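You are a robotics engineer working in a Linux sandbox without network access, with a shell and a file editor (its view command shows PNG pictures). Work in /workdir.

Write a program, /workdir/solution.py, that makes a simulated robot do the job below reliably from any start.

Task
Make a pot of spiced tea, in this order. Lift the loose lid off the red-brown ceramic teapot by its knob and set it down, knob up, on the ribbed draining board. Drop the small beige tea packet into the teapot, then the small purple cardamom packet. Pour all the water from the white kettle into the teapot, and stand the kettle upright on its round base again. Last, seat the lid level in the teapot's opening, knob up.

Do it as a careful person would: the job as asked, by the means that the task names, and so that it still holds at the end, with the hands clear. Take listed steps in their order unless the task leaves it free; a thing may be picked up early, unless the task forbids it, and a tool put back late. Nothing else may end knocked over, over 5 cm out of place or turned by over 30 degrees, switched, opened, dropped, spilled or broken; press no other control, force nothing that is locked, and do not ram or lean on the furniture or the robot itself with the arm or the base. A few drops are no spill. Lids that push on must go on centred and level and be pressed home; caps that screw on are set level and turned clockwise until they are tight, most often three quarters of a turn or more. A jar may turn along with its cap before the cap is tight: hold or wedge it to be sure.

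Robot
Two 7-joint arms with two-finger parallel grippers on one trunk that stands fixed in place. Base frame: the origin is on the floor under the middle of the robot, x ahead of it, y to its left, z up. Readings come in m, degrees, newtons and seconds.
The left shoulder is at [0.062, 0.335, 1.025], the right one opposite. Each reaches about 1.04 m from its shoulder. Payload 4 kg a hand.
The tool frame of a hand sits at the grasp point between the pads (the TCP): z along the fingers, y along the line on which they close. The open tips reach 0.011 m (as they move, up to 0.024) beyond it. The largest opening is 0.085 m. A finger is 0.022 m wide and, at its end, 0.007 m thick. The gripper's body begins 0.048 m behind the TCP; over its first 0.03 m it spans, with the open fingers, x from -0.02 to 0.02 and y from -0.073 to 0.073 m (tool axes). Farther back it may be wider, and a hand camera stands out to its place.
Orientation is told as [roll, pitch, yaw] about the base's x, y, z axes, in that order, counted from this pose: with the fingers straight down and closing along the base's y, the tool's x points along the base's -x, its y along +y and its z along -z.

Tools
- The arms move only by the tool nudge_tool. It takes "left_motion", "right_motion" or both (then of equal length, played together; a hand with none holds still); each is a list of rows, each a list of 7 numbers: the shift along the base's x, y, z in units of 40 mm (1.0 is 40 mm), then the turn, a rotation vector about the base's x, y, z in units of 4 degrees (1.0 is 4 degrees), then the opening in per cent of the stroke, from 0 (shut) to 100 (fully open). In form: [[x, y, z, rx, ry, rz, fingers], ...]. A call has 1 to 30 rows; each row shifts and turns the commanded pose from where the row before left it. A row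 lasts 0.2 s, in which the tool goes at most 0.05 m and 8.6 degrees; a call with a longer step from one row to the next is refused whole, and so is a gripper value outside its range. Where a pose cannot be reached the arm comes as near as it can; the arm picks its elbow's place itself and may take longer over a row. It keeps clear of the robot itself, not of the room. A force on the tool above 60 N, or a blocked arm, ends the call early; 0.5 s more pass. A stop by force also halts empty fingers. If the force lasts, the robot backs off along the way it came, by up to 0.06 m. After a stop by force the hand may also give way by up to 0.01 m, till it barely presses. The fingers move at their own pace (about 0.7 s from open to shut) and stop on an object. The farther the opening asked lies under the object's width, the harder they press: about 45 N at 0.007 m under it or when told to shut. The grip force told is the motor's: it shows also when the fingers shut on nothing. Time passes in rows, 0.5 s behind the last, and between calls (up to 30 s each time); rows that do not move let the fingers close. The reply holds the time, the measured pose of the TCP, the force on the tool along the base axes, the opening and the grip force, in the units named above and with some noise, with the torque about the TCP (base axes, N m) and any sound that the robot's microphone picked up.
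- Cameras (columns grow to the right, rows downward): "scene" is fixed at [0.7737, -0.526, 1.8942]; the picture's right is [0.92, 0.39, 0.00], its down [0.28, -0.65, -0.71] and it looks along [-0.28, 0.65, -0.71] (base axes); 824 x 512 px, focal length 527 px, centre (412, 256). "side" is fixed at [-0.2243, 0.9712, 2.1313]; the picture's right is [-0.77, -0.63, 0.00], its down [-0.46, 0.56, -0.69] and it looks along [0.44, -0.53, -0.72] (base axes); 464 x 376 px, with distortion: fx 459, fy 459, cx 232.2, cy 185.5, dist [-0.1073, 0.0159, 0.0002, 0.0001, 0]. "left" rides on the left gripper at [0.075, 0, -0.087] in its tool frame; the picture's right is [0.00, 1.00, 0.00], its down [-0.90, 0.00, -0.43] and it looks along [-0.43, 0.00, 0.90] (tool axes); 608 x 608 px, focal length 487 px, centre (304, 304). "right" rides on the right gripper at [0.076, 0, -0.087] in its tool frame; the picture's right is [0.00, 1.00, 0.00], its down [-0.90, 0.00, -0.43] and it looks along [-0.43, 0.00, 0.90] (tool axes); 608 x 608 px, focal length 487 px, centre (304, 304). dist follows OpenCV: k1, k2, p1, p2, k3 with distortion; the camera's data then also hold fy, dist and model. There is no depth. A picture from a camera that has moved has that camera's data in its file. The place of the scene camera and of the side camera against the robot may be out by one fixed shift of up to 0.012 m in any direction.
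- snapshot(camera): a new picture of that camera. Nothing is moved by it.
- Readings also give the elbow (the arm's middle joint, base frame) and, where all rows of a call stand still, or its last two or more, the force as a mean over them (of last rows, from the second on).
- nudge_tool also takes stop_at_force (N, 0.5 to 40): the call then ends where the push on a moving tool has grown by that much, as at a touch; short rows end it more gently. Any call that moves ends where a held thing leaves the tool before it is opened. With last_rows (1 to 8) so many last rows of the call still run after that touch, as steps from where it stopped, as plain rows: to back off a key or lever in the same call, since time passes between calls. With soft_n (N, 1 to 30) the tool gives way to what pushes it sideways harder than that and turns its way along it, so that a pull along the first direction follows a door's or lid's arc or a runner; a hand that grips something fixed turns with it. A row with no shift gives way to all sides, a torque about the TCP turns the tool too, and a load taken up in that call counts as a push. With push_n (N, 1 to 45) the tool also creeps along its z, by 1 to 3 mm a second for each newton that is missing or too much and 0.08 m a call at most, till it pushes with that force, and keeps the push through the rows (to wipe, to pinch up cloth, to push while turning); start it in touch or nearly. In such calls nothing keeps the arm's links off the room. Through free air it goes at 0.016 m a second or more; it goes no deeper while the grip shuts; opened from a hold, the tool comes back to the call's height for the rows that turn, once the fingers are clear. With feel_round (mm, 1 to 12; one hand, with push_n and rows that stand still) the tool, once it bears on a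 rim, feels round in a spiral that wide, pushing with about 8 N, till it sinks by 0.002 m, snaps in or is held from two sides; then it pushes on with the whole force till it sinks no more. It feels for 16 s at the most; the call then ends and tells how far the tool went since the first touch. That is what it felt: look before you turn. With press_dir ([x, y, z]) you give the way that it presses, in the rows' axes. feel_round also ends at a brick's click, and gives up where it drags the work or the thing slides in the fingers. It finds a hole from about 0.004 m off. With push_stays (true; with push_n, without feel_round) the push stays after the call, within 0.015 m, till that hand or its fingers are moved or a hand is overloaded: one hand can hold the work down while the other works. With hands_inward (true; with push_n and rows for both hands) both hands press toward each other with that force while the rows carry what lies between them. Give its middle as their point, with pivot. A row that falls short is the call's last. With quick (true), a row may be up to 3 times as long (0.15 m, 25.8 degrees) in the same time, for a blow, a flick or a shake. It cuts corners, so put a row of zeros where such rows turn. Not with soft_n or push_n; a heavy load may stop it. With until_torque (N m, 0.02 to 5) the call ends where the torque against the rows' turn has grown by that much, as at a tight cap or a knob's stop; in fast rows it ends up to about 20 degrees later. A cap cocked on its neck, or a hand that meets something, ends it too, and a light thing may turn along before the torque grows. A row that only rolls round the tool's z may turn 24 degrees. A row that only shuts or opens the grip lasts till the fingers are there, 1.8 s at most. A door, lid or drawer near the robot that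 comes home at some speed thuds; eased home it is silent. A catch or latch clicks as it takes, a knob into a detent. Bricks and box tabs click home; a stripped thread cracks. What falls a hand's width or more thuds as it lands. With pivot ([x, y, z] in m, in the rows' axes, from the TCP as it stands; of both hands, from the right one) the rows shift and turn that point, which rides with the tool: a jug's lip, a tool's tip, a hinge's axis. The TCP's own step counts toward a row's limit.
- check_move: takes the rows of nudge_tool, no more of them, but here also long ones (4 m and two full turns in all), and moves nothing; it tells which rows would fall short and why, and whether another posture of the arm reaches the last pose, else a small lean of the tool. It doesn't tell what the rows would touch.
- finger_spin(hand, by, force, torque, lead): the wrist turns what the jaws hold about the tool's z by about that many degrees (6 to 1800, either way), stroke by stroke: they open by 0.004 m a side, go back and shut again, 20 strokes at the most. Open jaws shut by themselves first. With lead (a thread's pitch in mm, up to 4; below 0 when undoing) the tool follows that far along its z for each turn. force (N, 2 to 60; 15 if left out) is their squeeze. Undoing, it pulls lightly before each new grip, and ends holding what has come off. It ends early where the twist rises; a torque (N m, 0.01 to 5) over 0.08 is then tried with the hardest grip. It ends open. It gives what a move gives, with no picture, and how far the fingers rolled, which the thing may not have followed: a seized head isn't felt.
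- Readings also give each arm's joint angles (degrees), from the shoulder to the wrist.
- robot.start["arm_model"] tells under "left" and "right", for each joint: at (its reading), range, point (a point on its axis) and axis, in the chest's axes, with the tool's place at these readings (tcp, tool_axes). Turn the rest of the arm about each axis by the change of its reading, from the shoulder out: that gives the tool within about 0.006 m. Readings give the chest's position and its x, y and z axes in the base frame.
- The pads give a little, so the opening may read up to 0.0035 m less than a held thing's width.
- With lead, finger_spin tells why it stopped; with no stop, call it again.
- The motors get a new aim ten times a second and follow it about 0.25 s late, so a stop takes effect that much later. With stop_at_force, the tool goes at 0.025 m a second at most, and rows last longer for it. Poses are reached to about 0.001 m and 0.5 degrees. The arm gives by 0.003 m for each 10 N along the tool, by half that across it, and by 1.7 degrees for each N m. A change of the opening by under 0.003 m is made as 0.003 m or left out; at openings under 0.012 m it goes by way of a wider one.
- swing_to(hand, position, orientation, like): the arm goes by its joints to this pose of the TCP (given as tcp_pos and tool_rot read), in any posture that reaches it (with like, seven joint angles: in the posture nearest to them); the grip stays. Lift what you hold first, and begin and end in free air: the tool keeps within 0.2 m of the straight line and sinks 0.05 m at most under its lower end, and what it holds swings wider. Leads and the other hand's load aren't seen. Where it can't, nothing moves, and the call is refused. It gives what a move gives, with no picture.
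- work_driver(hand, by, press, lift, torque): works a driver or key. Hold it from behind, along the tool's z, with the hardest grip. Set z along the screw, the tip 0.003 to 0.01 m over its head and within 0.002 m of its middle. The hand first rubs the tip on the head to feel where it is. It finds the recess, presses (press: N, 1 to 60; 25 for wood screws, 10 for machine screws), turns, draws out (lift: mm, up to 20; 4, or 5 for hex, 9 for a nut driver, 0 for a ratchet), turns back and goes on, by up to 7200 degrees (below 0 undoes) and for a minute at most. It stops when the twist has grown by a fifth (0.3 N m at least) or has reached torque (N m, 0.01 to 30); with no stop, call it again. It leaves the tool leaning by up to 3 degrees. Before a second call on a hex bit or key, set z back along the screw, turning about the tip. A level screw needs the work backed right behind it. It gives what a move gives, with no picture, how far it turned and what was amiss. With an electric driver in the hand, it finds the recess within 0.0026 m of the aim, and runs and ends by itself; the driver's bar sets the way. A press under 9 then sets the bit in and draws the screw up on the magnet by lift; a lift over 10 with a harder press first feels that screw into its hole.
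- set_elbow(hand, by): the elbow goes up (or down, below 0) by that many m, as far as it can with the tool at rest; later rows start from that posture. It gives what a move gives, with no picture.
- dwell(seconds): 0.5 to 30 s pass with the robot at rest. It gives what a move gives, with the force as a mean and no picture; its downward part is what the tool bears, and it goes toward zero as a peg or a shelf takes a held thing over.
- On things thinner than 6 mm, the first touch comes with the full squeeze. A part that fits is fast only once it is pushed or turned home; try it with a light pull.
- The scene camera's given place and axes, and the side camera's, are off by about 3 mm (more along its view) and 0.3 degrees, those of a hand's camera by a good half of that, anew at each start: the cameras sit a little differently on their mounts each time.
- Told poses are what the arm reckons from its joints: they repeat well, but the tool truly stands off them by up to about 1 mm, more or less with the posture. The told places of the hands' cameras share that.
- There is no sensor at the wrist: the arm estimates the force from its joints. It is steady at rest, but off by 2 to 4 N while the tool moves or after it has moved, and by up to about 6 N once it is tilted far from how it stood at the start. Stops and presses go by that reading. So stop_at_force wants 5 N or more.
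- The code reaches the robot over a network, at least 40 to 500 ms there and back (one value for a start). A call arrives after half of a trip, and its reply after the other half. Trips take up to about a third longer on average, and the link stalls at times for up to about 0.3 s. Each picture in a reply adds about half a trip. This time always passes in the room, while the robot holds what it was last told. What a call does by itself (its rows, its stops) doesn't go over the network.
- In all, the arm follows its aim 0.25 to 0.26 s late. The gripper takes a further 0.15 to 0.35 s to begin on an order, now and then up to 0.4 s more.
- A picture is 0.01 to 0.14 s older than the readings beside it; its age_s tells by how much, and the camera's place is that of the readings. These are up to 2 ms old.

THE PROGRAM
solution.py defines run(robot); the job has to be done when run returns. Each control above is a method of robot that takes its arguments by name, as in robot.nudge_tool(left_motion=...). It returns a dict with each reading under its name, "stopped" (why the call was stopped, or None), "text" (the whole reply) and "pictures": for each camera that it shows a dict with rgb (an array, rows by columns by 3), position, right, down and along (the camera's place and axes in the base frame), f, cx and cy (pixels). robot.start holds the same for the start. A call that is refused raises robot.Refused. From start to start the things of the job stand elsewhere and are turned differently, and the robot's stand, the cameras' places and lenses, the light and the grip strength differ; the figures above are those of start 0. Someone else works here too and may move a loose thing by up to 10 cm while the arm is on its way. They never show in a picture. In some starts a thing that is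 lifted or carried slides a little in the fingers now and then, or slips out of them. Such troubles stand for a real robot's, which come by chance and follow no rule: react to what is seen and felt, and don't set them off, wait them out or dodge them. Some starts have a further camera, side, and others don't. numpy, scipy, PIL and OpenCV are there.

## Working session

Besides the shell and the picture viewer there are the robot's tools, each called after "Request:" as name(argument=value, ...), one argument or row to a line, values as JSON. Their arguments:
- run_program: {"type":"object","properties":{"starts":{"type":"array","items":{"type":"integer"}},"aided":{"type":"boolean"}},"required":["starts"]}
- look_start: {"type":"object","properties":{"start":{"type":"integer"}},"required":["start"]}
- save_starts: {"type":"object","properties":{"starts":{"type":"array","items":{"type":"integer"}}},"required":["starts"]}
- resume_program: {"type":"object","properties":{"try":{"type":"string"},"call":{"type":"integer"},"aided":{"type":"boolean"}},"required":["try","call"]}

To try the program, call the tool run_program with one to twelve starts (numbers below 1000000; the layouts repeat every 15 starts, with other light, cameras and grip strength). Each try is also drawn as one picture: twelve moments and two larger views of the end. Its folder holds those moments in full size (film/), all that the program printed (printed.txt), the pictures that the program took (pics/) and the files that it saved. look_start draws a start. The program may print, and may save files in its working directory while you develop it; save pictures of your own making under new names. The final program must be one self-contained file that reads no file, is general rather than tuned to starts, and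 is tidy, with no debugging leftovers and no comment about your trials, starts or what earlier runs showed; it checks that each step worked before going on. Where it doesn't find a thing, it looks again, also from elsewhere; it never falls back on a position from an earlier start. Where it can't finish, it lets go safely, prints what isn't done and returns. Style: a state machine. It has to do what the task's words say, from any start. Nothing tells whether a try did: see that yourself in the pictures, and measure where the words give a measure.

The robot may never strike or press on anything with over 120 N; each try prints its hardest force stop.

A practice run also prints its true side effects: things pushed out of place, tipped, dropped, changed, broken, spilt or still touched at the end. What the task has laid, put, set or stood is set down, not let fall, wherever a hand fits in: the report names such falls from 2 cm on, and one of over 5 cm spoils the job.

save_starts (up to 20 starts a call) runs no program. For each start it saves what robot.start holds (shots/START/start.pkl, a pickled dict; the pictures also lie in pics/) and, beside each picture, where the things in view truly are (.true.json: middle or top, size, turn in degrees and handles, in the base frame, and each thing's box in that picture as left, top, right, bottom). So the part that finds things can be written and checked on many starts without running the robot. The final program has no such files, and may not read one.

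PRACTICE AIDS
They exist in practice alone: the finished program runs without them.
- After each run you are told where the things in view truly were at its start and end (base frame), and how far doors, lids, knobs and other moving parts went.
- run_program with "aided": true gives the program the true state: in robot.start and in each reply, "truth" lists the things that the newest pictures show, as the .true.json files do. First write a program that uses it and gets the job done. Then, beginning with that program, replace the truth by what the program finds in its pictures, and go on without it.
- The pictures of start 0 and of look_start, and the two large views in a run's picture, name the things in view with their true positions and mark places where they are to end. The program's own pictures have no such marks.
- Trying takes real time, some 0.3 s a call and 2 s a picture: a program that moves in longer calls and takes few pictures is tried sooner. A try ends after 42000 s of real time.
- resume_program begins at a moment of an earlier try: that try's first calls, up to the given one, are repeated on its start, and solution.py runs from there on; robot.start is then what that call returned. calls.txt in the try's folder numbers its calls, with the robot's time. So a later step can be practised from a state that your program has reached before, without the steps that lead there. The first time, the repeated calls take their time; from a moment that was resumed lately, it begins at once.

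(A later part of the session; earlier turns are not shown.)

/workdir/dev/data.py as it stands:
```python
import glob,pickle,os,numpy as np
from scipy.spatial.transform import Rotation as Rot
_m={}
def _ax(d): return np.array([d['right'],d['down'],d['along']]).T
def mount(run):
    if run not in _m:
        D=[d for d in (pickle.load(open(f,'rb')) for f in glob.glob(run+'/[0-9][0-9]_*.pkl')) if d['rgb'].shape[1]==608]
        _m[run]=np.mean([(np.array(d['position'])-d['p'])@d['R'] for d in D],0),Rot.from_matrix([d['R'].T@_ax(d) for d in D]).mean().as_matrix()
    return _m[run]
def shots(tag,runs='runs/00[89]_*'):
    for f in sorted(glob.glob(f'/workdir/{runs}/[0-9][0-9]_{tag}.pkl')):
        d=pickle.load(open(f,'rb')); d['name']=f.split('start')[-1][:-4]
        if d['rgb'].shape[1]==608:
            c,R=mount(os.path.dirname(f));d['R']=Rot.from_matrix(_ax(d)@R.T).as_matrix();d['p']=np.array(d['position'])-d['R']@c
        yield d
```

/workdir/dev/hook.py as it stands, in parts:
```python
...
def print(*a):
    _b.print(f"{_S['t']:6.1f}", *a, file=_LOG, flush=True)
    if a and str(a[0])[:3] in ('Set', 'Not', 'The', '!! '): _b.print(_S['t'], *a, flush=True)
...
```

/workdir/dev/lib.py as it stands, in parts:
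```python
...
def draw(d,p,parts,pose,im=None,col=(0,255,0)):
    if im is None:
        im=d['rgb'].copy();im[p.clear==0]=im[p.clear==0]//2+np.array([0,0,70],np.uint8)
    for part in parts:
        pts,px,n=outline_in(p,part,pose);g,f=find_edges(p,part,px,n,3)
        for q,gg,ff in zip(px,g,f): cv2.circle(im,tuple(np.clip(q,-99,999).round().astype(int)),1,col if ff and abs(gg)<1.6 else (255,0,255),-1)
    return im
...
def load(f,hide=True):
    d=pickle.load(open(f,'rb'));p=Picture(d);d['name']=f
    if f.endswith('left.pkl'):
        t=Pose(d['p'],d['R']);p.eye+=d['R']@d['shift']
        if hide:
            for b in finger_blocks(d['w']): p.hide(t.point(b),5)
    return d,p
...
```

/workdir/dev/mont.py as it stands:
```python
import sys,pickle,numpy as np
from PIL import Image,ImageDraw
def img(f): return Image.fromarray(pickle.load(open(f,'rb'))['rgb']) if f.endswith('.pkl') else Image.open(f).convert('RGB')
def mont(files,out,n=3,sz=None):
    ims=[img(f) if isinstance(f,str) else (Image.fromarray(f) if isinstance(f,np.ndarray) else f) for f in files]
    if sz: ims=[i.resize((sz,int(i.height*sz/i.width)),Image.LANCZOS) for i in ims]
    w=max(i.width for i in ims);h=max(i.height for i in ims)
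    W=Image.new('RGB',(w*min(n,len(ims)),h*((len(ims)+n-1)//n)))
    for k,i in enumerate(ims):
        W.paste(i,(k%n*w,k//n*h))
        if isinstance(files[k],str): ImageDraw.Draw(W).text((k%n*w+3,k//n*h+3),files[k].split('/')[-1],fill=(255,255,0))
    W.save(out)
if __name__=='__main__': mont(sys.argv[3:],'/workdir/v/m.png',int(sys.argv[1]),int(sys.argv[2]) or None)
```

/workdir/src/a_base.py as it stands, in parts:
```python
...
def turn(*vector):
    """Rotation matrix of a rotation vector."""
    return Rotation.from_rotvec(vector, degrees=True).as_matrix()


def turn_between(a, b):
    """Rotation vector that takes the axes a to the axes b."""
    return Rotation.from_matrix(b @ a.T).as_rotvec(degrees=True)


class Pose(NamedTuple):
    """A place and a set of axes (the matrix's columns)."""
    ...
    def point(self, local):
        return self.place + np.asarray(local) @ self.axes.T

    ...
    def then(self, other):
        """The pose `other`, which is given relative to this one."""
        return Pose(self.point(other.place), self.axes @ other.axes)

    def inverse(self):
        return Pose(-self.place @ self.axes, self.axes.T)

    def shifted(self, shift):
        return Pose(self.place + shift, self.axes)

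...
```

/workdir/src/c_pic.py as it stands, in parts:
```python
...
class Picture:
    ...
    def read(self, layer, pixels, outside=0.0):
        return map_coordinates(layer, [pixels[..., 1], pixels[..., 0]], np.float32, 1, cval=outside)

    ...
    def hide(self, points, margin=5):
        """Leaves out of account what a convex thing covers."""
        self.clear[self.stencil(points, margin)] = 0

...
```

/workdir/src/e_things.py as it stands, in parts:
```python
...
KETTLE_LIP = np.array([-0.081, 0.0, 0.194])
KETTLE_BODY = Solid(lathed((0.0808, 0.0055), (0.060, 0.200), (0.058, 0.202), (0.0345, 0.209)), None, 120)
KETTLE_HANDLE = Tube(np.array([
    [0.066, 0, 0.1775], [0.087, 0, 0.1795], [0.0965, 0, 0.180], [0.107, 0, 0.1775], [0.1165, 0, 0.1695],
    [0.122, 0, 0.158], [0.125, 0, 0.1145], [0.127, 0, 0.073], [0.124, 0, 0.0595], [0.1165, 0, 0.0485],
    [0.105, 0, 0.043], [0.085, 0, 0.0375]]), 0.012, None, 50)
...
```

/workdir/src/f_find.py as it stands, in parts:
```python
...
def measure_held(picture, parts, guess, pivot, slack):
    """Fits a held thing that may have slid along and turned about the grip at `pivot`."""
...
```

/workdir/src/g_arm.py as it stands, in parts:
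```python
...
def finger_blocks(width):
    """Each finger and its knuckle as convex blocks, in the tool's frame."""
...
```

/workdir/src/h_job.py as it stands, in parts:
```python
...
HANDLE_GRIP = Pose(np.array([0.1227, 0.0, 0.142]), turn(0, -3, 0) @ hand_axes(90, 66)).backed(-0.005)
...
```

View /workdir/v/m.png

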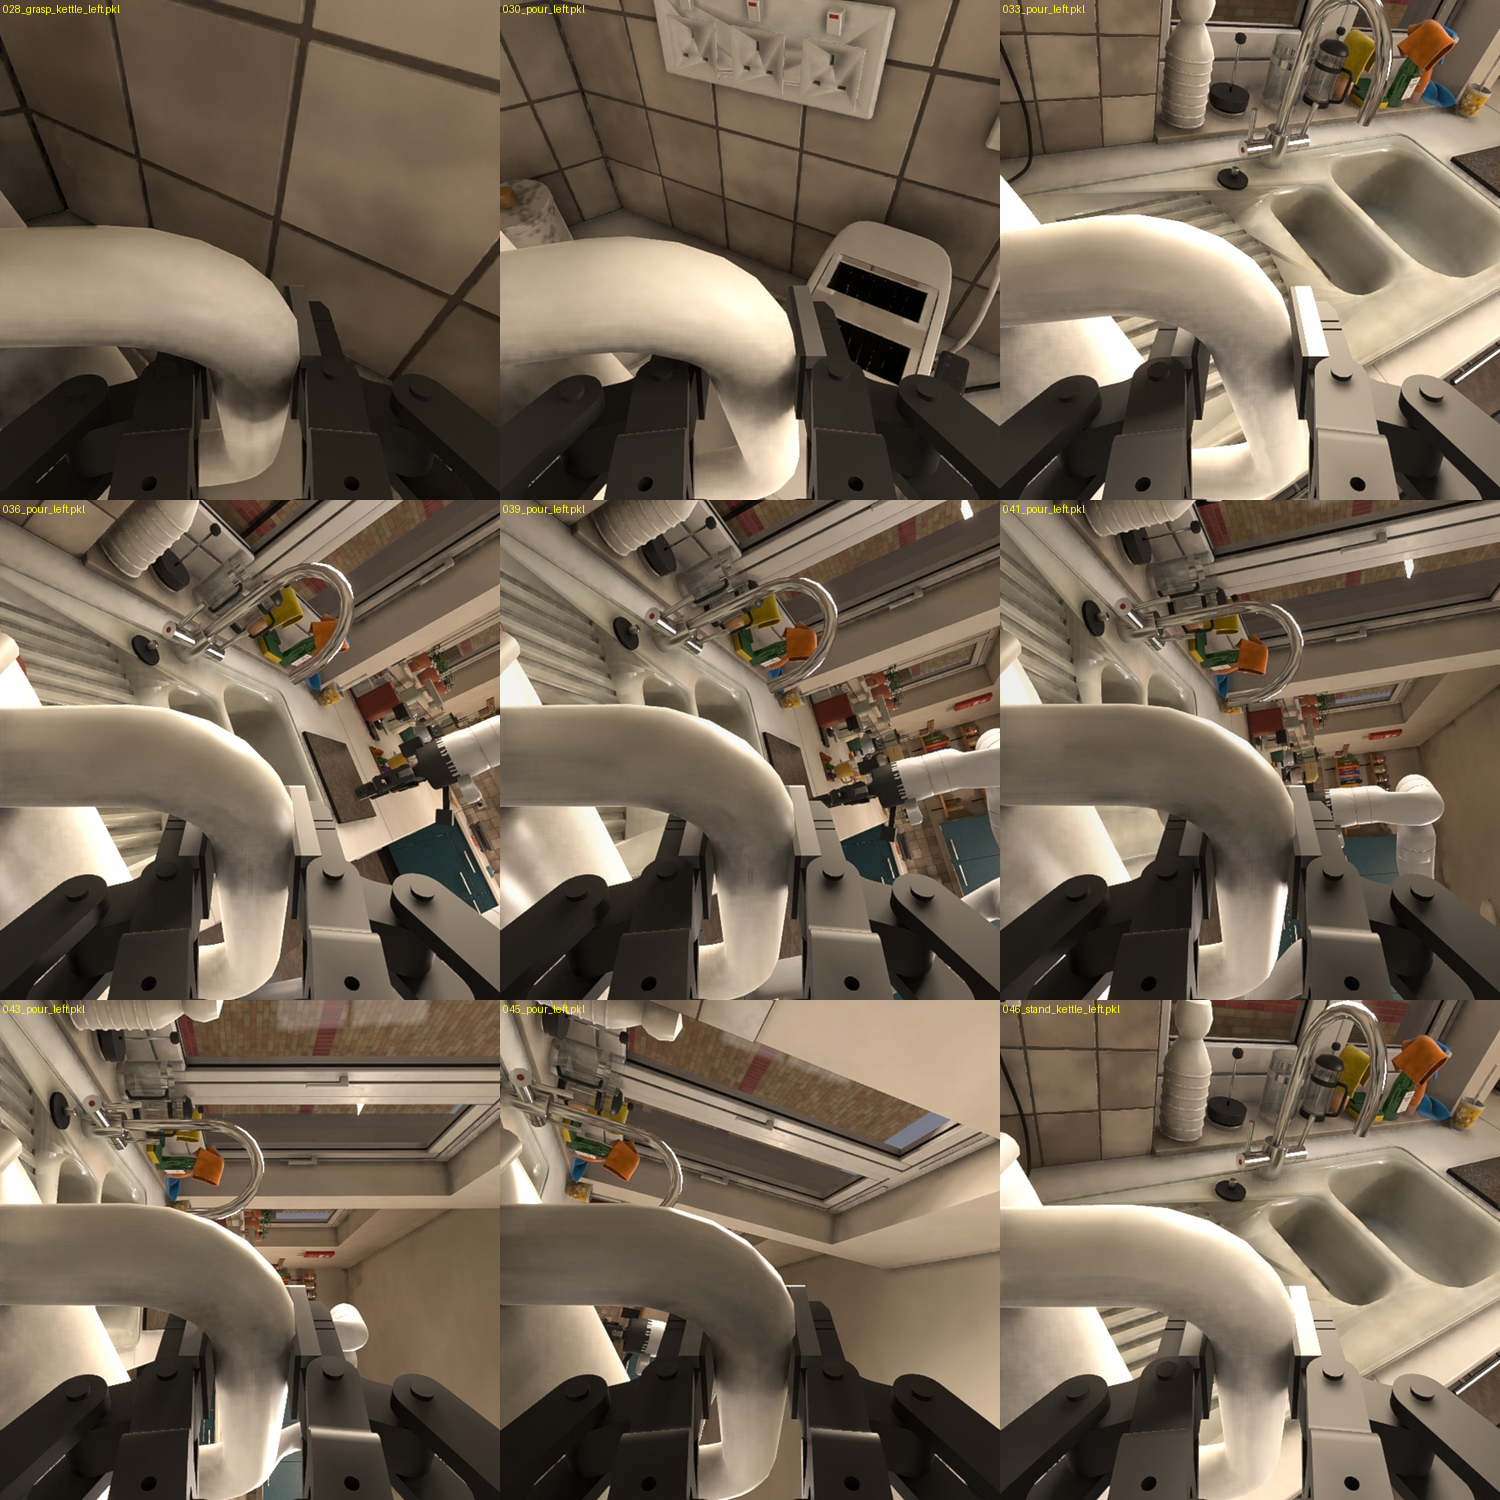

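```bash
cd /workdir && cat > dev/kdata.py <<'E'
import glob,pickle,os
def kruns():
    out={}
    for f in sorted(glob.glob('/workdir/runs/01[5-9]_*/*_left.pkl')+glob.glob('/workdir/runs/0[2-9]*_*/*_left.pkl')):
        if not any(s in f for s in('grasp_kettle','pour','stand_kettle')): continue
        d=pickle.load(open(f,'rb'))
        if d['held']=='kettle' and d.get('true_hold'): out.setdefault(f.split('/')[-2],[]).append(f)
    return out
E
cat > t31.py <<'E'
exec(open('dev/lib.py').read())
from kdata import kruns
def kp(f):
    d,p=load(f,False);t=Pose(d['p'],d['R'])
    for b in finger_blocks(d['w'])[2:]: p.hide(t.point(b),0)
    return d,p,t
def dev(h): 
    g=HANDLE_GRIP.then(h); return np.r_[(h.inverse().place-HANDLE_GRIP.place)*1000, turn_between(np.eye(3),g.axes)]
for run,fs in kruns().items():
    print(run)
    for f in fs:
        d,p,t=kp(f);h=Pose(*d['true_hold']);K=t.then(h)
        # where the handle's centre is in the tool frame
        c=h.point([0.1227,0,0.142])*1000
        fit=measure_held(p,[KETTLE_HANDLE._replace(count=120)],K,t.place,(0.0015,0.004,0.006,3,4,4))
        m=t.inverse().then(fit.pose)
        print(f[-30:].split('/')[-1][:12],'tilt %3.0f'%np.degrees(np.arccos(K.axes[2,2])),'w',d['w'],'bar',c,'rot',dev(h)[3:],'| fit-true',dev(m)-dev(h),'lip',(fit.pose.point(KETTLE_LIP)-K.point(KETTLE_LIP))@K.axes*1000,'%.2f %.2f'%(fit.support,fit.seen))
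E
python3 t31.py > v/t31.txt; wc -l v/t31.txt; grep -A40 -E "^(015_start22|016_start23|016_start34)" v/t31.txt | head -75
```

```text
209 v/t31.txt
016_start23
028_grasp_ke tilt   0 w 0.0224 bar [-0.6  1.  -4.3] rot [0.2 0.4 0.2] | fit-true [ 0.8  1.4 -3.   0.4  0.1  0.3] lip [-0.7 -3.   3.1] 0.83 0.82
029_grasp_ke tilt   1 w 0.0232 bar [-1.   1.  -4.8] rot [ 0.3 -0.9  0.1] | fit-true [ 0.8  1.3 -3.   0.4  0.   0.4] lip [-0.8 -3.1  3. ] 0.78 0.82
030_pour_lef tilt   1 w 0.0236 bar [-0.5  1.1 -4.5] rot [-0.9 -2.3  1.1] | fit-true [ 0.8  1.6 -2.5  0.5  0.3  0.2] lip [-0.5 -2.6  3.6] 0.81 0.80
033_pour_lef tilt  18 w 0.0248 bar [-0.7  1.1  0.4] rot [-1.6 -4.3 -2.5] | fit-true [-0.1  2.5 -3.   0.3 -2.6 -0.8] lip [-2.1  0.  -6. ] 0.62 0.97
036_pour_lef tilt  49 w 0.0228 bar [-1.6  1.4  0.3] rot [-4.1  0.2 -0.6] | fit-true [-0.1  1.3 -1.1 -0.1  0.   0.2] lip [ 0.1 -2.   1.2] 0.71 0.86
039_pour_lef tilt  60 w 0.0228 bar [-2.   0.2  0.5] rot [-4.3  0.1 -0.9] | fit-true [-0.3  1.6 -0.6 -0.1  0.2  0.4] lip [ 0.5 -2.9  1.3] 0.80 0.85
040_pour_lef tilt  69 w 0.0224 bar [-2.3  1.   0.1] rot [-4.   0.7 -0.7] | fit-true [-0.3  1.2 -0.5 -0.3  0.   0.3] lip [ 0.3 -2.   0.5] 0.79 0.85
041_pour_lef tilt  74 w 0.0224 bar [-2.4  1.4  0.4] rot [-4.1  1.  -0.7] | fit-true [-0.2  1.4 -0.9 -0.2 -0.3  0.3] lip [-0.1 -2.3 -0.3] 0.82 0.85
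042_pour_lef tilt  80 w 0.0228 bar [-2.7  1.2  0.7] rot [-4.2  1.1 -0.2] | fit-true [-0.6  1.7 -0.7 -0.3 -0.4 -0. ] lip [ 0.3 -1.3 -0.5] 0.79 0.86
043_pour_lef tilt  86 w 0.0228 bar [-2.4  1.3  0.9] rot [-4.1  1.2 -0.6] | fit-true [-0.4  1.8 -0.7 -0.2 -0.1  0.2] lip [ 0.3 -2.2  0.2] 0.70 0.85
044_pour_lef tilt  92 w 0.0228 bar [-2.6  1.4  0.4] rot [-4.1  1.2 -0.7] | fit-true [-0.3  1.3 -0.4 -0.3 -0.2  0.4] lip [ 0.1 -2.5 -0.1] 0.81 0.86
045_pour_lef tilt 107 w 0.0228 bar [-2.5  1.2  0.1] rot [-4.3  1.1 -0.8] | fit-true [-0.2  0.8 -0.  -0.3 -0.2  0.7] lip [ 0.  -2.9 -0.6] 0.77 0.86
046_stand_ke tilt  13 w 0.0224 bar [-2.   1.2  0. ] rot [-4.   0.1 -0.9] | fit-true [ 0.5  0.8 -1.1  0.1  0.1  0.6] lip [-0.4 -3.   1.2] 0.63 0.86
047_stand_ke tilt   4 w 0.0228 bar [-3.4  1.7  6.4] rot [-5.1 -0.6 -6.7] | fit-true [ 1.   0.9 -1.7 -0.1  0.1  0.3] lip [-0.9 -1.9  2.1] 0.73 0.93
048_stand_ke tilt   1 w 0.0228 bar [-4.3  1.5  6.4] rot [-5.8 -0.7 -6.5] | fit-true [ 0.9  1.  -2.   0.3  0.3  0.2] lip [-0.6 -1.9  3.2] 0.79 0.92
049_stand_ke tilt   0 w 0.0228 bar [-3.6  1.5  6.4] rot [-6.  -0.6 -6. ] | fit-true [ 1.1  0.8 -2.2  0.2  0.3  0.3] lip [-0.8 -2.1  3.2] 0.79 0.92
016_start31
030_grasp_ke tilt   0 w 0.0229 bar [ 0.7  0.7 -4.8] rot [ 0.2 -0.   0.4] | fit-true [ 0.1  1.4 -1.7  0.1  0.   0.3] lip [-0.  -2.4  1.9] 0.81 0.86
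031_grasp_ke tilt   1 w 0.0229 bar [ 0.1  0.8 -4.8] rot [ 0.3 -0.6  0.5] | fit-true [ 0.2  0.9 -1.8  0.1 -0.   0.3] lip [-0.2 -2.   1.7] 0.82 0.85
032_pour_lef tilt   0 w 0.0231 bar [ 0.4  0.7 -4.2] rot [-0.5 -1.1  1.4] | fit-true [ 0.1  1.5 -1.7  0.1 -0.   0.1] lip [-0.1 -1.9  1.5] 0.81 0.87
035_pour_lef tilt  17 w 0.0239 bar [-1.   0.5 -1.7] rot [-1.2 -2.4 -0.6] | fit-true [-0.2  3.5 -5.6  0.5 -3.  -1.4] lip [-2.5  1.1 -5.1] 0.47 0.91
038_pour_lef tilt  50 w 0.0229 bar [-2.3  0.3 -0.5] rot [-2.2 -0.2  0.3] | fit-true [-0.1  3.  -5.   0.7 -0.4 -0.3] lip [-0.3 -2.7  3.6] 0.58 0.89
041_pour_lef tilt  60 w 0.0225 bar [-1.7  0.4 -0.9] rot [-2.3  0.5  0.4] | fit-true [-0.3  1.8 -1.3  0.1 -0.4 -0.5] lip [-0.  -0.3 -0.1] 0.77 0.90
042_pour_lef tilt  69 w 0.0225 bar [-1.7  0.6 -0.8] rot [-2.3  0.5  0. ] | fit-true [-0.3  1.6 -1.3  0.1 -0.5 -0.1] lip [-0.1 -1.1 -0.4] 0.76 0.91
043_pour_lef tilt  74 w 0.0225 bar [-1.8  0.4 -1.4] rot [-2.   0.7  0.1] | fit-true [-0.7  1.6 -1.1 -0.1 -0.4 -0.1] lip [ 0.3 -1.1 -0.3] 0.74 0.91
044_pour_lef tilt  80 w 0.0225 bar [-2.4  0.8 -1.5] rot [-2.1  0.7 -0.1] | fit-true [-0.7  1.2 -0.9 -0.  -0.2 -0. ] lip [ 0.5 -1.   0.1] 0.73 0.90
045_pour_lef tilt  86 w 0.0225 bar [-1.9  0.3 -1.2] rot [-2.2  0.8  0. ] | fit-true [-1.   1.5 -0.5  0.1 -0.2 -0.3] lip [ 0.9 -0.5 -0.1] 0.70 0.90
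046_pour_lef tilt  92 w 0.0229 bar [-1.9  0.5 -1.8] rot [-2.1  0.9 -0.2] | fit-true [-0.8  1.3 -0.7 -0.2 -0.2  0.2] lip [ 0.7 -1.7  0.1] 0.76 0.90
047_pour_lef tilt 107 w 0.0229 bar [-1.7  0.4 -1.1] rot [-2.3  1.  -0.1] | fit-true [-1.   1.8 -0.7  0.  -0.4 -0. ] lip [ 0.6 -1.6 -0.8] 0.75 0.91
048_stand_ke tilt  13 w 0.0225 bar [-2.5  0.9 -0.8] rot [-2.2  0.8 -0. ] | fit-true [ 0.2  1.3 -1.8  0.5 -0.4 -0.1] lip [-0.5 -1.3  0.3] 0.62 0.91
049_stand_ke tilt   4 w 0.0229 bar [-2.4  1.2  6.8] rot [-4.5 -0.5 -3.4] | fit-true [-0.   1.2 -0.7 -0.1 -0.  -0.3] lip [ 0.  -0.2  0.6] 0.81 0.93
050_stand_ke tilt   0 w 0.0229 bar [-3.2  1.1  6.5] rot [-4.8 -0.3 -3. ] | fit-true [ 0.1  1.4 -1.1 -0.1 -0.1 -0.3] lip [-0.1 -0.   0.8] 0.82 0.93
051_stand_ke tilt   0 w 0.0229 bar [-2.9  0.5  7. ] rot [-4.9 -0.2 -2.9] | fit-true [ 0.1  1.1 -1.5 -0.1 -0.2 -0.2] lip [-0.3 -0.4  0.7] 0.81 0.92
016_start34
028_grasp_ke tilt   0 w 0.0224 bar [-0.7 -0.  -4.6] rot [ 0.1  0.4 -0.1] | fit-true [-0.   0.7 -1.1  0.3 -0.1  0.3] lip [-0.  -2.   0.7] 0.79 0.81
029_grasp_ke tilt   9 w 0.0262 bar [ 0.5  1.  -4.4] rot [-2.7 -8.3  1.5] | fit-true [ 0.5  0.1 -0.3 -0.6  0.1  1.4] lip [-0.3 -4.6  0.7] 0.71 0.85
030_pour_lef tilt   4 w 0.0285 bar [ 1.1  0.4 -3.7] rot [ -5.4 -11.8   3.7] | fit-true [ 0.5  0.8 -0.4 -0.4 -0.3  0.5] lip [-0.8 -2.2 -0.7] 0.73 0.80
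033_pour_lef tilt  19 w 0.0289 bar [ 0.7 -0.5 -5.3] rot [ -2.1 -11.7   1. ] | fit-true [ 0.4  0.6 -0.5 -0.2 -0.4  0.6] lip [-0.7 -2.8 -1.1] 0.65 0.78
036_pour_lef tilt  49 w 0.0224 bar [-0.9  0.5 -3.2] rot [-2.3  0.2 -0. ] | fit-true [-0.6  1.   0.3 -0.2  0.1  0.2] lip [ 0.7 -1.6  0.2] 0.78 0.85
039_pour_lef tilt  59 w 0.0224 bar [-1.4  0.7 -3.6] rot [-2.2  0.7 -0.2] | fit-true [-0.5  0.6  0.5 -0.3 -0.   0.5] lip [ 0.5 -2.  -0.6] 0.80 0.83
040_pour_lef tilt  68 w 0.0224 bar [-1.3  0.8 -3.4] rot [-2.4  0.9 -0.3] | fit-true [-0.2  0.5  0.2  0.  -0.1  0.5] lip [ 0.1 -2.1 -0.6] 0.77 0.84
041_pour_lef tilt  74 w 0.0228 bar [-1.5  1.  -3.5] rot [-2.6  1.1 -0.4] | fit-true [-0.2  0.6  0.4 -0.2 -0.   0.5] lip [ 0.2 -2.  -0.6] 0.80 0.83
042_pour_lef tilt  80 w 0.0228 bar [-1.   1.1 -3.9] rot [-2.4  0.8 -0.5] | fit-true [-0.2  0.4  0.8 -0.2  0.1  0.5] lip [ 0.3 -1.9 -0.5] 0.73 0.84
043_pour_lef tilt  86 w 0.0228 bar [-1.7  0.6 -4.4] rot [-2.6  1.  -0.6] | fit-true [-0.   0.4  0.8 -0.2  0.3  0.7] lip [ 0.3 -2.6  0.1] 0.80 0.82
044_pour_lef tilt  92 w 0.0228 bar [-1.2  1.4 -4. ] rot [-2.6  1.6 -0.5] | fit-true [-0.   0.6  0.9 -0.2 -0.   0.5] lip [ 0. -2. -1.] 0.74 0.84
045_pour_lef tilt 105 w 0.0232 bar [-1.9  0.8 -3.9] rot [-3.1  2.7 -1. ] | fit-true [-0.3  0.6  1.  -0.2  0.2  0.5] lip [ 0.5 -2.3 -0.5] 0.76 0.83
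046_stand_ke tilt   8 w 0.0228 bar [-1.4  1.  -3.7] rot [-3.   0.  -1.2] | fit-true [ 0.2  0.6 -0.2  0.2 -0.1  0.1] lip [-0.2 -0.9 -0. ] 0.75 0.84
047_stand_ke tilt   8 w 0.0236 bar [-2.8  2.1 -3.9] rot [-3.5 -1.7 -1.6] | fit-true [ 0.5  0.6 -0.1 -0.5  0.4  0.4] lip [-0.1 -1.6  1.6] 0.80 0.83
048_stand_ke tilt   4 w 0.0239 bar [-1.3  0.5 -4. ] rot [-3.7 -3.  -1.2] | fit-true [ 1.  -1.8 -0.5  2.9  0.9  0.8] lip [-0.1 -3.7  3.5] 0.62 0.90
049_stand_ke tilt   3 w 0.0239 bar [-2.3  0.5 -2.9] rot [-4.2 -2.9 -0.8] | fit-true [ 1.  -1.  -1.   2.9  0.5  0.7] lip [-0.5 -4.1  2.5] 0.65 0.90
016_start35
028_grasp_ke tilt   0 w 0.0223 bar [ 0.3  1.  -5.8] rot [ 0.2  0.2 -0.4] | fit-true [ 1.   0.5 -0.8  0.1  0.   0.5] lip [-0.9 -2.4  0.8] 0.81 0.83
029_grasp_ke tilt   5 w 0.0245 bar [-1.4  1.3 -5.7] rot [-1.7 -4.4  1.6] | fit-true [ 0.7  1.  -1.2  0.4  0.2 -0.1] lip [-0.5 -1.1  1.9] 0.80 0.85
030_pour_lef tilt   2 w 0.0252 bar [ 0.1 -0.1 -5.8] rot [-3.5 -5.6  3.4] | fit-true [ 0.9  0.6 -0.5 -0.4  0.2  0.6] lip [-0.6 -2.4  1.3] 0.73 0.80
033_pour_lef tilt  19 w 0.0264 bar [-0.5  1.8  1.6] rot [-6.8 -8.4 -1.8] | fit-true [ 0.   0.8 -0.7 -0.  -0.7 -0.4] lip [-0.5  0.9 -1.5] 0.76 0.88
036_pour_lef tilt  49 w 0.0228 bar [-1.8  1.5  2.1] rot [-7.2  0.1 -2.4] | fit-true [ 0.3 -0.1  0.6 -0.5 -0.   0.4] lip [-0.4 -0.7 -0.8] 0.77 0.88
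039_pour_lef tilt  60 w 0.0228 bar [-2.7  1.3  1.9] rot [-7.2  0.5 -2.5] | fit-true [-0.1  0.1  0.1 -0.4 -0.1  0.2] lip [ 0.  -0.5 -0.4] 0.80 0.88
040_pour_lef tilt  68 w 0.0228 bar [-2.3  1.4  2.8] rot [-7.4  0.7 -2.2] | fit-true [-0.2  0.3  0.4 -0.3 -0.3  0.1] lip [-0.  -0.2 -1.5] 0.79 0.88
041_pour_lef tilt  74 w 0.0228 bar [-2.7  1.2  2.4] rot [-7.3  0.9 -2.4] | fit-true [-0.4  0.5  0.7 -0.5 -0.2  0.2] lip [ 0.2 -0.8 -1.6] 0.84 0.88
042_pour_lef tilt  80 w 0.0228 bar [-3.   1.2  2.5] rot [-7.4  1.1 -2.3] | fit-true [-0.1  0.1  0.3 -0.4 -0.3  0.3] lip [-0.1 -0.7 -1.5] 0.83 0.88
043_pour_lef tilt  86 w 0.0228 bar [-2.8  1.4  2.3] rot [-7.3  1.1 -2.5] | fit-true [-0.1  0.6  0.3 -0.3 -0.1  0.1] lip [ 0.1 -0.8 -0.6] 0.69 0.87
044_pour_lef tilt  92 w 0.0228 bar [-2.8  1.7  1.8] rot [-7.4  1.  -2.6] | fit-true [-0.1 -0.3  0.2  0.5 -0.5  0.3] lip [-0.4 -1.  -2.1] 0.83 0.91
045_pour_lef tilt 106 w 0.0228 bar [-3.4  1.4  2.5] rot [-7.3  1.4 -2.3] | fit-true [ 0.  -0.5  2.1 -0.4 -0.5 -1. ] lip [-0.3  4.3 -3.6] 0.86 0.88
046_stand_ke tilt  10 w 0.0228 bar [-2.4  1.1  2.6] rot [-7.3  0.3 -2.2] | fit-true [-0.3  0.8 -0.  -0.2  0.1 -0.1] lip [ 0.4 -0.1  0.4] 0.69 0.88
047_stand_ke tilt   5 w 0.0228 bar [-2.3  1.5  2.4] rot [-7.3 -0.5 -2.1] | fit-true [ 1.1 -0.2 -0.  -0.4  0.2  0.4] lip [-1.  -1.   0.6] 0.77 0.88
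048_stand_ke tilt   1 w 0.0228 bar [-2.9  1.2  2.7] rot [-8.2 -0.5 -1.7] | fit-true [ 0.7  0.5 -0.4 -0.2  0.2  0.5] lip [-0.6 -2.2  0.9] 0.82 0.86
049_stand_ke tilt   0 w 0.0233 bar [-1.9  1.   3.1] rot [-8.7 -0.5 -0.9] | fit-true [ 0.7  1.1 -0.3 -0.   0.2  0.1] lip [-0.6 -1.6  0.8] 0.80 0.85
016_start37
028_grasp_ke tilt   0 w 0.0224 bar [ 0.8  0.4 -5.4] rot [ 0.2  0.4 -0.5] | fit-true [ 0.3  0.4 -0.8  0.2 -0.2  0.7] lip [-0.4 -3.   0.2] 0.84 0.86
029_grasp_ke tilt   7 w 0.0256 bar [-0.7  0.5 -4.8] rot [-2.3 -6.7  2.2] | fit-true [-0.2  0.8 -1.6  0.4 -0.7  0.2] lip [-0.5 -1.5 -1.1] 0.74 0.85
030_pour_lef tilt   2 w 0.0268 bar [-0.1  0.5 -5.6] rot [-4.7 -9.2  4.1] | fit-true [ 0.1 -1.5  2.3 -1.3  0.1 -1.2] lip [ 0.1  6.7 -1.5] 0.74 0.87
033_pour_lef tilt  15 w 0.0272 bar [-1.2  0.3 -4.6] rot [-5.  -9.   4.9] | fit-true [ 0.1  0.5 -1.3 -0.  -0.7 -0.2] lip [-0.8  0.3 -1.2] 0.70 0.78
036_pour_lef tilt  49 w 0.0224 bar [-2.3  0.4 -4. ] rot [-2.6  0.4  1.6] | fit-true [-0.   0.8 -0.7 -0.  -0.4 -0. ] lip [-0.3 -0.6 -0.7] 0.78 0.86
039_pour_lef tilt  59 w 0.0224 bar [-2.2  0.5 -4.2] rot [-2.4  0.5  1.3] | fit-true [-0.2  0.6 -0.7 -0.1 -0.1  0.3] lip [ 0.2 -1.6  0.2] 0.78 0.86
```

```bash
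cd /workdir && cat > t32.py <<'E'
exec(open('dev/lib.py').read())
from kdata import kruns
def kp(f):
    d,p=load(f,False);t=Pose(d['p'],d['R'])
    for b in finger_blocks(d['w'])[2:]: p.hide(t.point(b),0)
    return d,p,t
ims=[]
R=kruns()
for run,i in (('016_start23',0),('016_start23',5),('016_start31',4),('016_start34',2),('016_start35',11),('016_start39',14)):
    f=R[run][i];d,p,t=kp(f);K=t.then(Pose(*d['true_hold']))
    im=cv2.convertScaleAbs(d['rgb'],alpha=1.0)
    im=draw(d,p,[KETTLE_HANDLE._replace(count=120),KETTLE_BODY._replace(count=600)],K)
    ims.append(cv2.resize(im[150:,:460],None,fx=1.4,fy=1.4))
mont(ims,'v/m.png',3)
E
python3 t32.py
```

```text
(no output)
```

View /workdir/v/m.png

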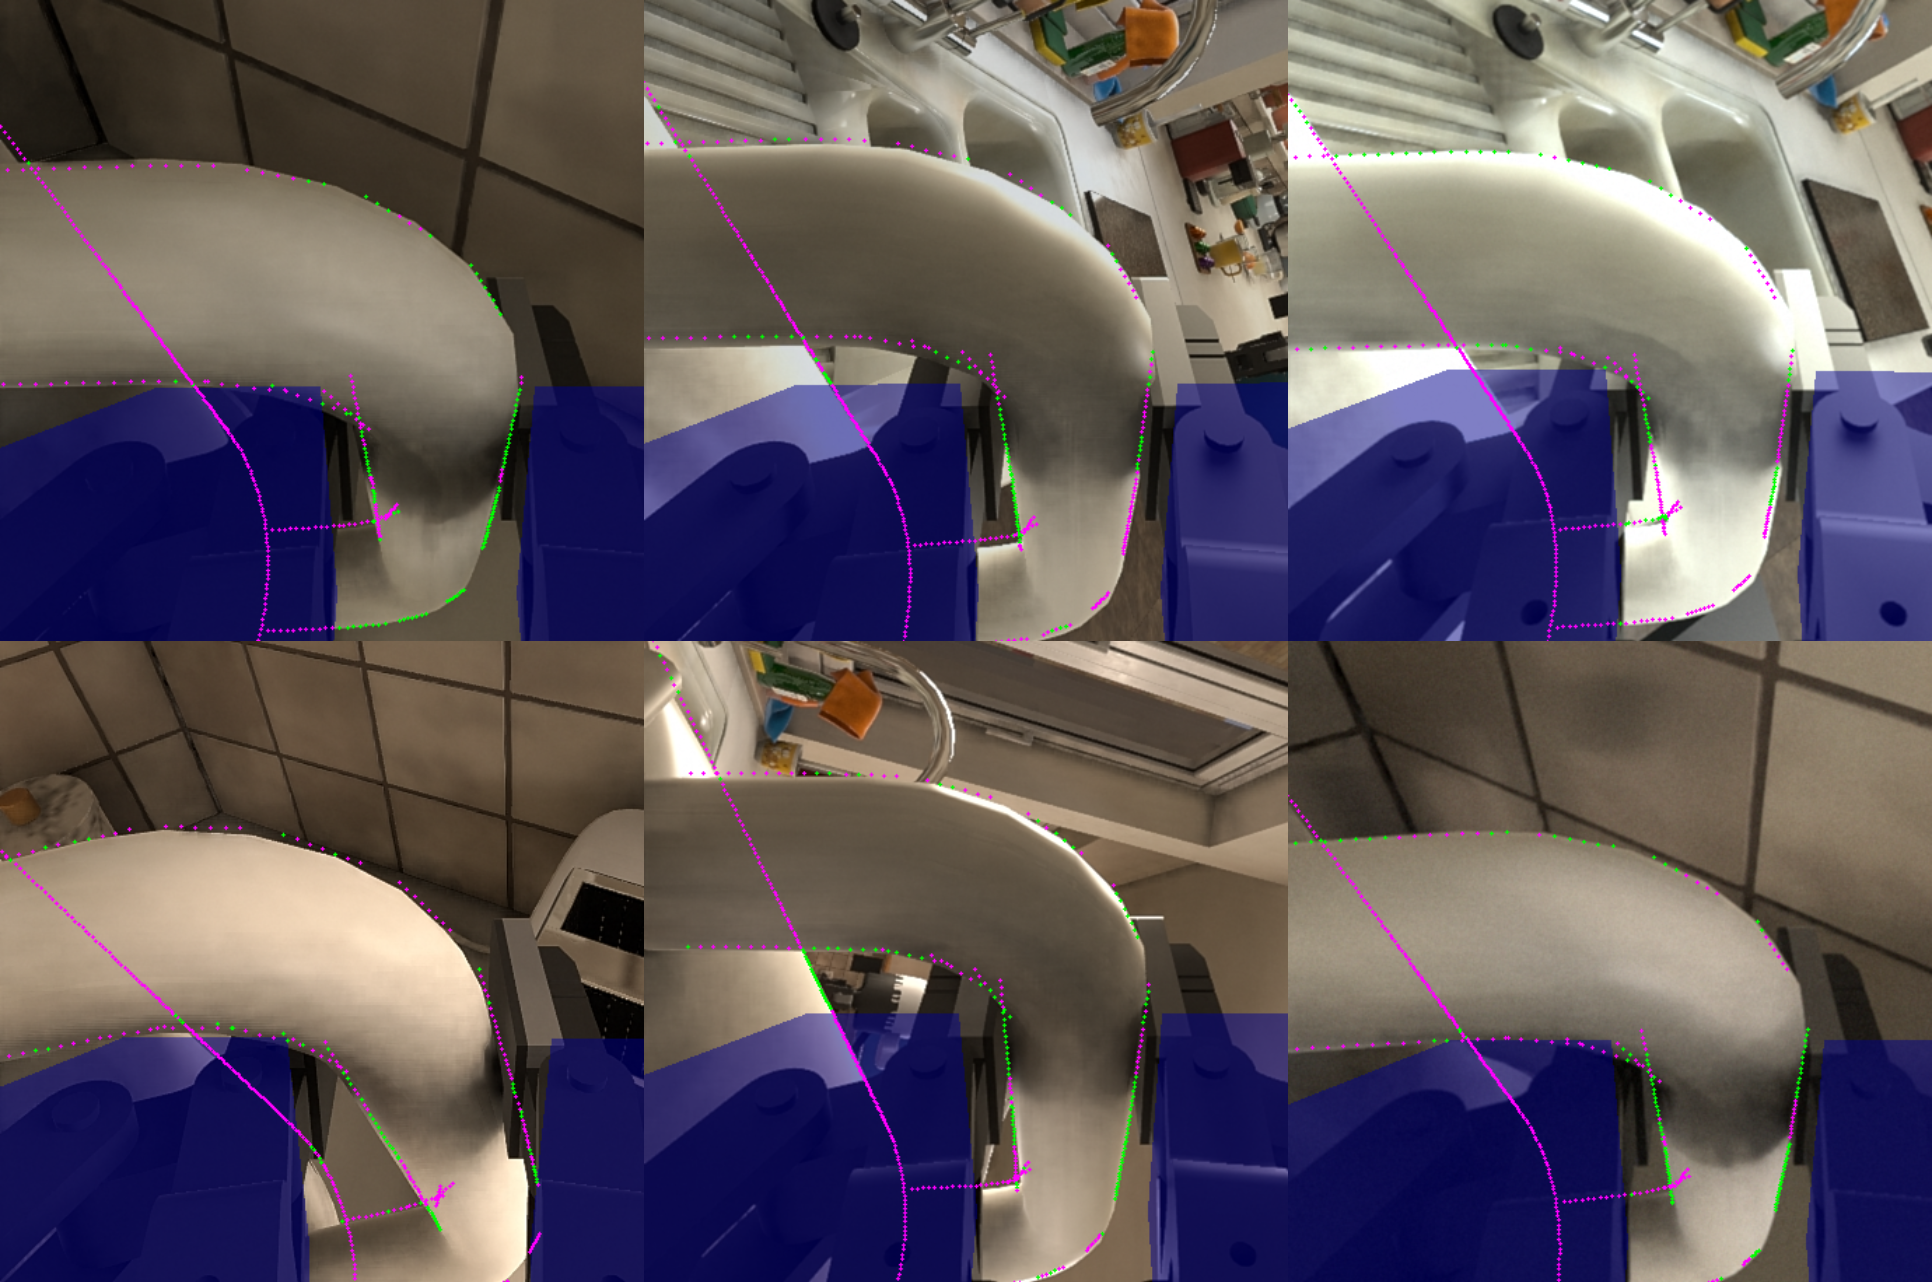

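```bash
cd /workdir && cat > t33.py <<'E'
exec(open('dev/lib.py').read())
from kdata import kruns
import time,itertools
def kp(f):
    d,p=load(f,False);t=Pose(d['p'],d['R'])
    for b in finger_blocks(d['w'])[2:]: p.hide(t.point(b),0)
    return d,p,t
H=KETTLE_HANDLE
PARTS={'a':[H._replace(count=120)],
 'b':[H._replace(points=H.points[:6],count=60),H._replace(points=H.points[5:],count=50)]}
BAR=np.array([0.1227,0,0.142])
def guesses(w,slides,rolls):
    sag=np.clip((w-0.0226)*1900,0,14)
    for s in slides:
        for r in rolls:
            about=Pose(BAR,turn(0,-sag,0)@turn(r,0,0))
            k=HANDLE_GRIP.inverse().then(about).then(Pose(-BAR,np.eye(3)))
            yield k.shifted(np.array([-.001,.001,s]))
mode=sys.argv[1];slides=eval(sys.argv[2]);rolls=eval(sys.argv[3]);slack=eval(sys.argv[4])
E=[];t0=time.time();n=0
for run,fs in kruns().items():
    for i,f in enumerate(fs):
        d,p,t=kp(f);K=t.then(Pose(*d['true_hold']))
        fits=[measure_held(p,PARTS[mode],t.then(g),t.place,slack) for g in guesses(d['w'],slides,rolls)]
        fit=max(fits,key=lambda f:f.support*f.seen**.5);n+=1
        e=(fit.pose.point(KETTLE_LIP)-K.point(KETTLE_LIP))@K.axes*1000
        b=(fit.pose.place-K.place)@K.axes*1000
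        if i==0: e0,b0=e,b
        E.append(np.r_[e,b,e-e0,b-b0,fit.support])
        if np.abs(e).max()>6 or np.abs(b).max()>6: print(run,f.split('/')[-1][:12],'tilt %3.0f'%np.degrees(np.arccos(K.axes[2,2])),d['w'],e,b,'%.2f %.2f'%(fit.support,fit.seen))
E=np.array(E);print('mean',E.mean(0));print('std ',E.std(0));print('max ',np.abs(E).max(0),'minsupport %.2f'%E[:,-1].min(),'t',(time.time()-t0)/n)
E
python3 t33.py a "(0,.006,.012)" "(0,-7)" "(0.001,0.004,0.003,4,1.5,4)" > v/a.txt & python3 t33.py b "(0,.006,.012)" "(0,-7)" "(0.001,0.004,0.003,4,1.5,4)" > v/b.txt; wait; cat v/a.txt v/b.txt
```

```text
016_start35 030_pour_lef tilt   2 0.0252 [ 0.1  7.4 -1.6] [-1.6  1.7 -2.3] 0.70 0.86
016_start37 029_grasp_ke tilt   7 0.0256 [ 0.1  6.4 -1.9] [ 0.5  2.8 -1.7] 0.72 0.91
016_start37 030_pour_lef tilt   2 0.0268 [ 0.3  7.9 -1.2] [-0.9  1.2 -1.6] 0.75 0.87
016_start37 033_pour_lef tilt  15 0.0272 [-0.4 13.3 -4.8] [ 1.5  4.8 -3.9] 0.72 0.87
016_start37 048_stand_ke tilt   1 0.0237 [-1.2  2.8 -2.1] [ 2.7 14.5 -0.1] 0.65 0.90
016_start38 047_stand_ke tilt   7 0.0231 [  0.8 -12.9   6.8] [ -1.4 -11.7   5.9] 0.63 0.82
016_start38 048_stand_ke tilt   0 0.0231 [ 0.5 -4.   4.1] [-0.9  8.   3.9] 0.71 0.85
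016_start39 055_pour_lef tilt 107 0.0228 [0.5 4.1 1.8] [1.1 6.  2.1] 0.60 0.78
016_start39 057_stand_ke tilt   5 0.0228 [-1.  -0.7 -1.5] [2.4 8.2 0.2] 0.61 0.82
016_start40 044_pour_lef tilt  90 0.0235 [-0.7 -1.8 -5.6] [ 6.5  7.1 -2.3] 0.51 0.82
016_start40 045_pour_lef tilt 106 0.0235 [-0.7 -6.5 -4.9] [ 4.8 -5.4 -2.5] 0.63 0.74
016_start40 046_stand_ke tilt   8 0.0252 [ -3.8   0.6 -15.9] [17.7 26.  -3.7] 0.48 0.84
016_start40 047_stand_ke tilt   3 0.0295 [ -5.8  13.7 -20.9] [16.7 47.8 -6.7] 0.38 0.82
016_start40 048_stand_ke tilt   4 0.03 [ -4.2  28.3 -10.3] [ 8.9  7.  -3.1] 0.49 0.65
016_start40 049_stand_ke tilt   3 0.03 [ -5.4   9.8 -18.3] [16.3 45.8 -4.2] 0.56 0.81
016_start41 045_pour_lef tilt  86 0.0227 [ 0.9 -7.9  1.2] [ 0.7 -4.3  1.2] 0.70 0.82
016_start41 047_pour_lef tilt 107 0.0227 [ 0.6 -6.9  0.8] [ 0.7 -2.6  0.9] 0.66 0.81
016_start43 048_stand_ke tilt   4 0.0262 [ -2.6  -1.1 -19.2] [  8.6  22.1 -12.7] 0.37 0.99
mean [ 0.  -0.9  0.1  0.7 -0.1  0.4  0.2  1.6 -2.   1.1  1.1 -1.5  0.7]
std  [0.9 3.4 3.4 2.6 5.8 1.9 0.9 3.4 3.5 2.7 5.7 1.9 0.1]
max  [ 5.8 28.3 20.9 17.7 47.8 12.7  5.8 30.9 24.8 18.8 47.4 14.5  0.9] minsupport 0.37 t 0.168760995574409
016_start35 030_pour_lef tilt   2 0.0252 [ 0.3  8.  -0.9] [-1.7  2.6 -1.6] 0.76 0.86
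016_start37 029_grasp_ke tilt   7 0.0256 [ 0.2  7.3 -3.3] [ 0.4  2.1 -3.2] 0.74 0.92
016_start37 030_pour_lef tilt   2 0.0268 [ 0.4  8.5 -1.2] [-1.   1.5 -1.6] 0.81 0.88
016_start37 033_pour_lef tilt  15 0.0272 [-0.1 16.2 -5.3] [ 1.5  6.2 -4.4] 0.75 0.90
016_start37 048_stand_ke tilt   1 0.0237 [-1.5 -0.6 -4. ] [ 3.4 12.  -1.4] 0.69 0.91
016_start38 047_stand_ke tilt   7 0.0231 [-1.  -0.2 -2.5] [ 5.1 19.6  1.2] 0.65 0.85
016_start38 048_stand_ke tilt   0 0.0231 [ 0.3 -4.4  3.1] [-0.3  7.9  3.3] 0.69 0.90
016_start39 057_stand_ke tilt   5 0.0228 [-1.  -0.7 -1.4] [2.4 8.7 0.2] 0.70 0.78
016_start40 030_pour_lef tilt   2 0.0257 [0.8 6.5 0.9] [-1.1  0.9  0.2] 0.77 0.87
016_start40 044_pour_lef tilt  90 0.0235 [-1.  -1.4 -6.1] [ 7.   7.4 -2.3] 0.59 0.77
016_start40 046_stand_ke tilt   8 0.0252 [ -3.6   3.7 -15.5] [17.4 28.2 -3.7] 0.58 0.73
016_start40 047_stand_ke tilt   3 0.0295 [ -5.   14.6 -20.1] [18.8 49.4 -5. ] 0.57 0.70
016_start40 048_stand_ke tilt   4 0.03 [ -5.1   9.2 -17.6] [15.8 44.4 -4.1] 0.57 0.69
016_start40 049_stand_ke tilt   3 0.03 [ -5.1  12.1 -17.9] [16.2 47.  -4.2] 0.61 0.70
016_start43 048_stand_ke tilt   4 0.0262 [-3.4  2.8 -7.1] [ 5.9 32.2 -0.7] 0.61 0.74
016_start43 049_stand_ke tilt   7 0.0262 [ -1.5  27.3 -15.5] [ 9.7 42.5 -9.9] 0.53 0.86
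mean [ 0.1 -0.5 -0.1  0.8  0.9  0.4  0.1  2.  -2.4  1.5  2.1 -1.7  0.8]
std  [0.9 3.5 3.5 2.9 7.6 1.8 1.  3.5 3.6 2.9 7.5 1.8 0.1]
max  [ 5.1 27.3 20.1 18.8 49.4  9.9  5.3 29.9 24.3 20.1 49.2 11.9  0.9] minsupport 0.53 t 0.18323976376335027
```

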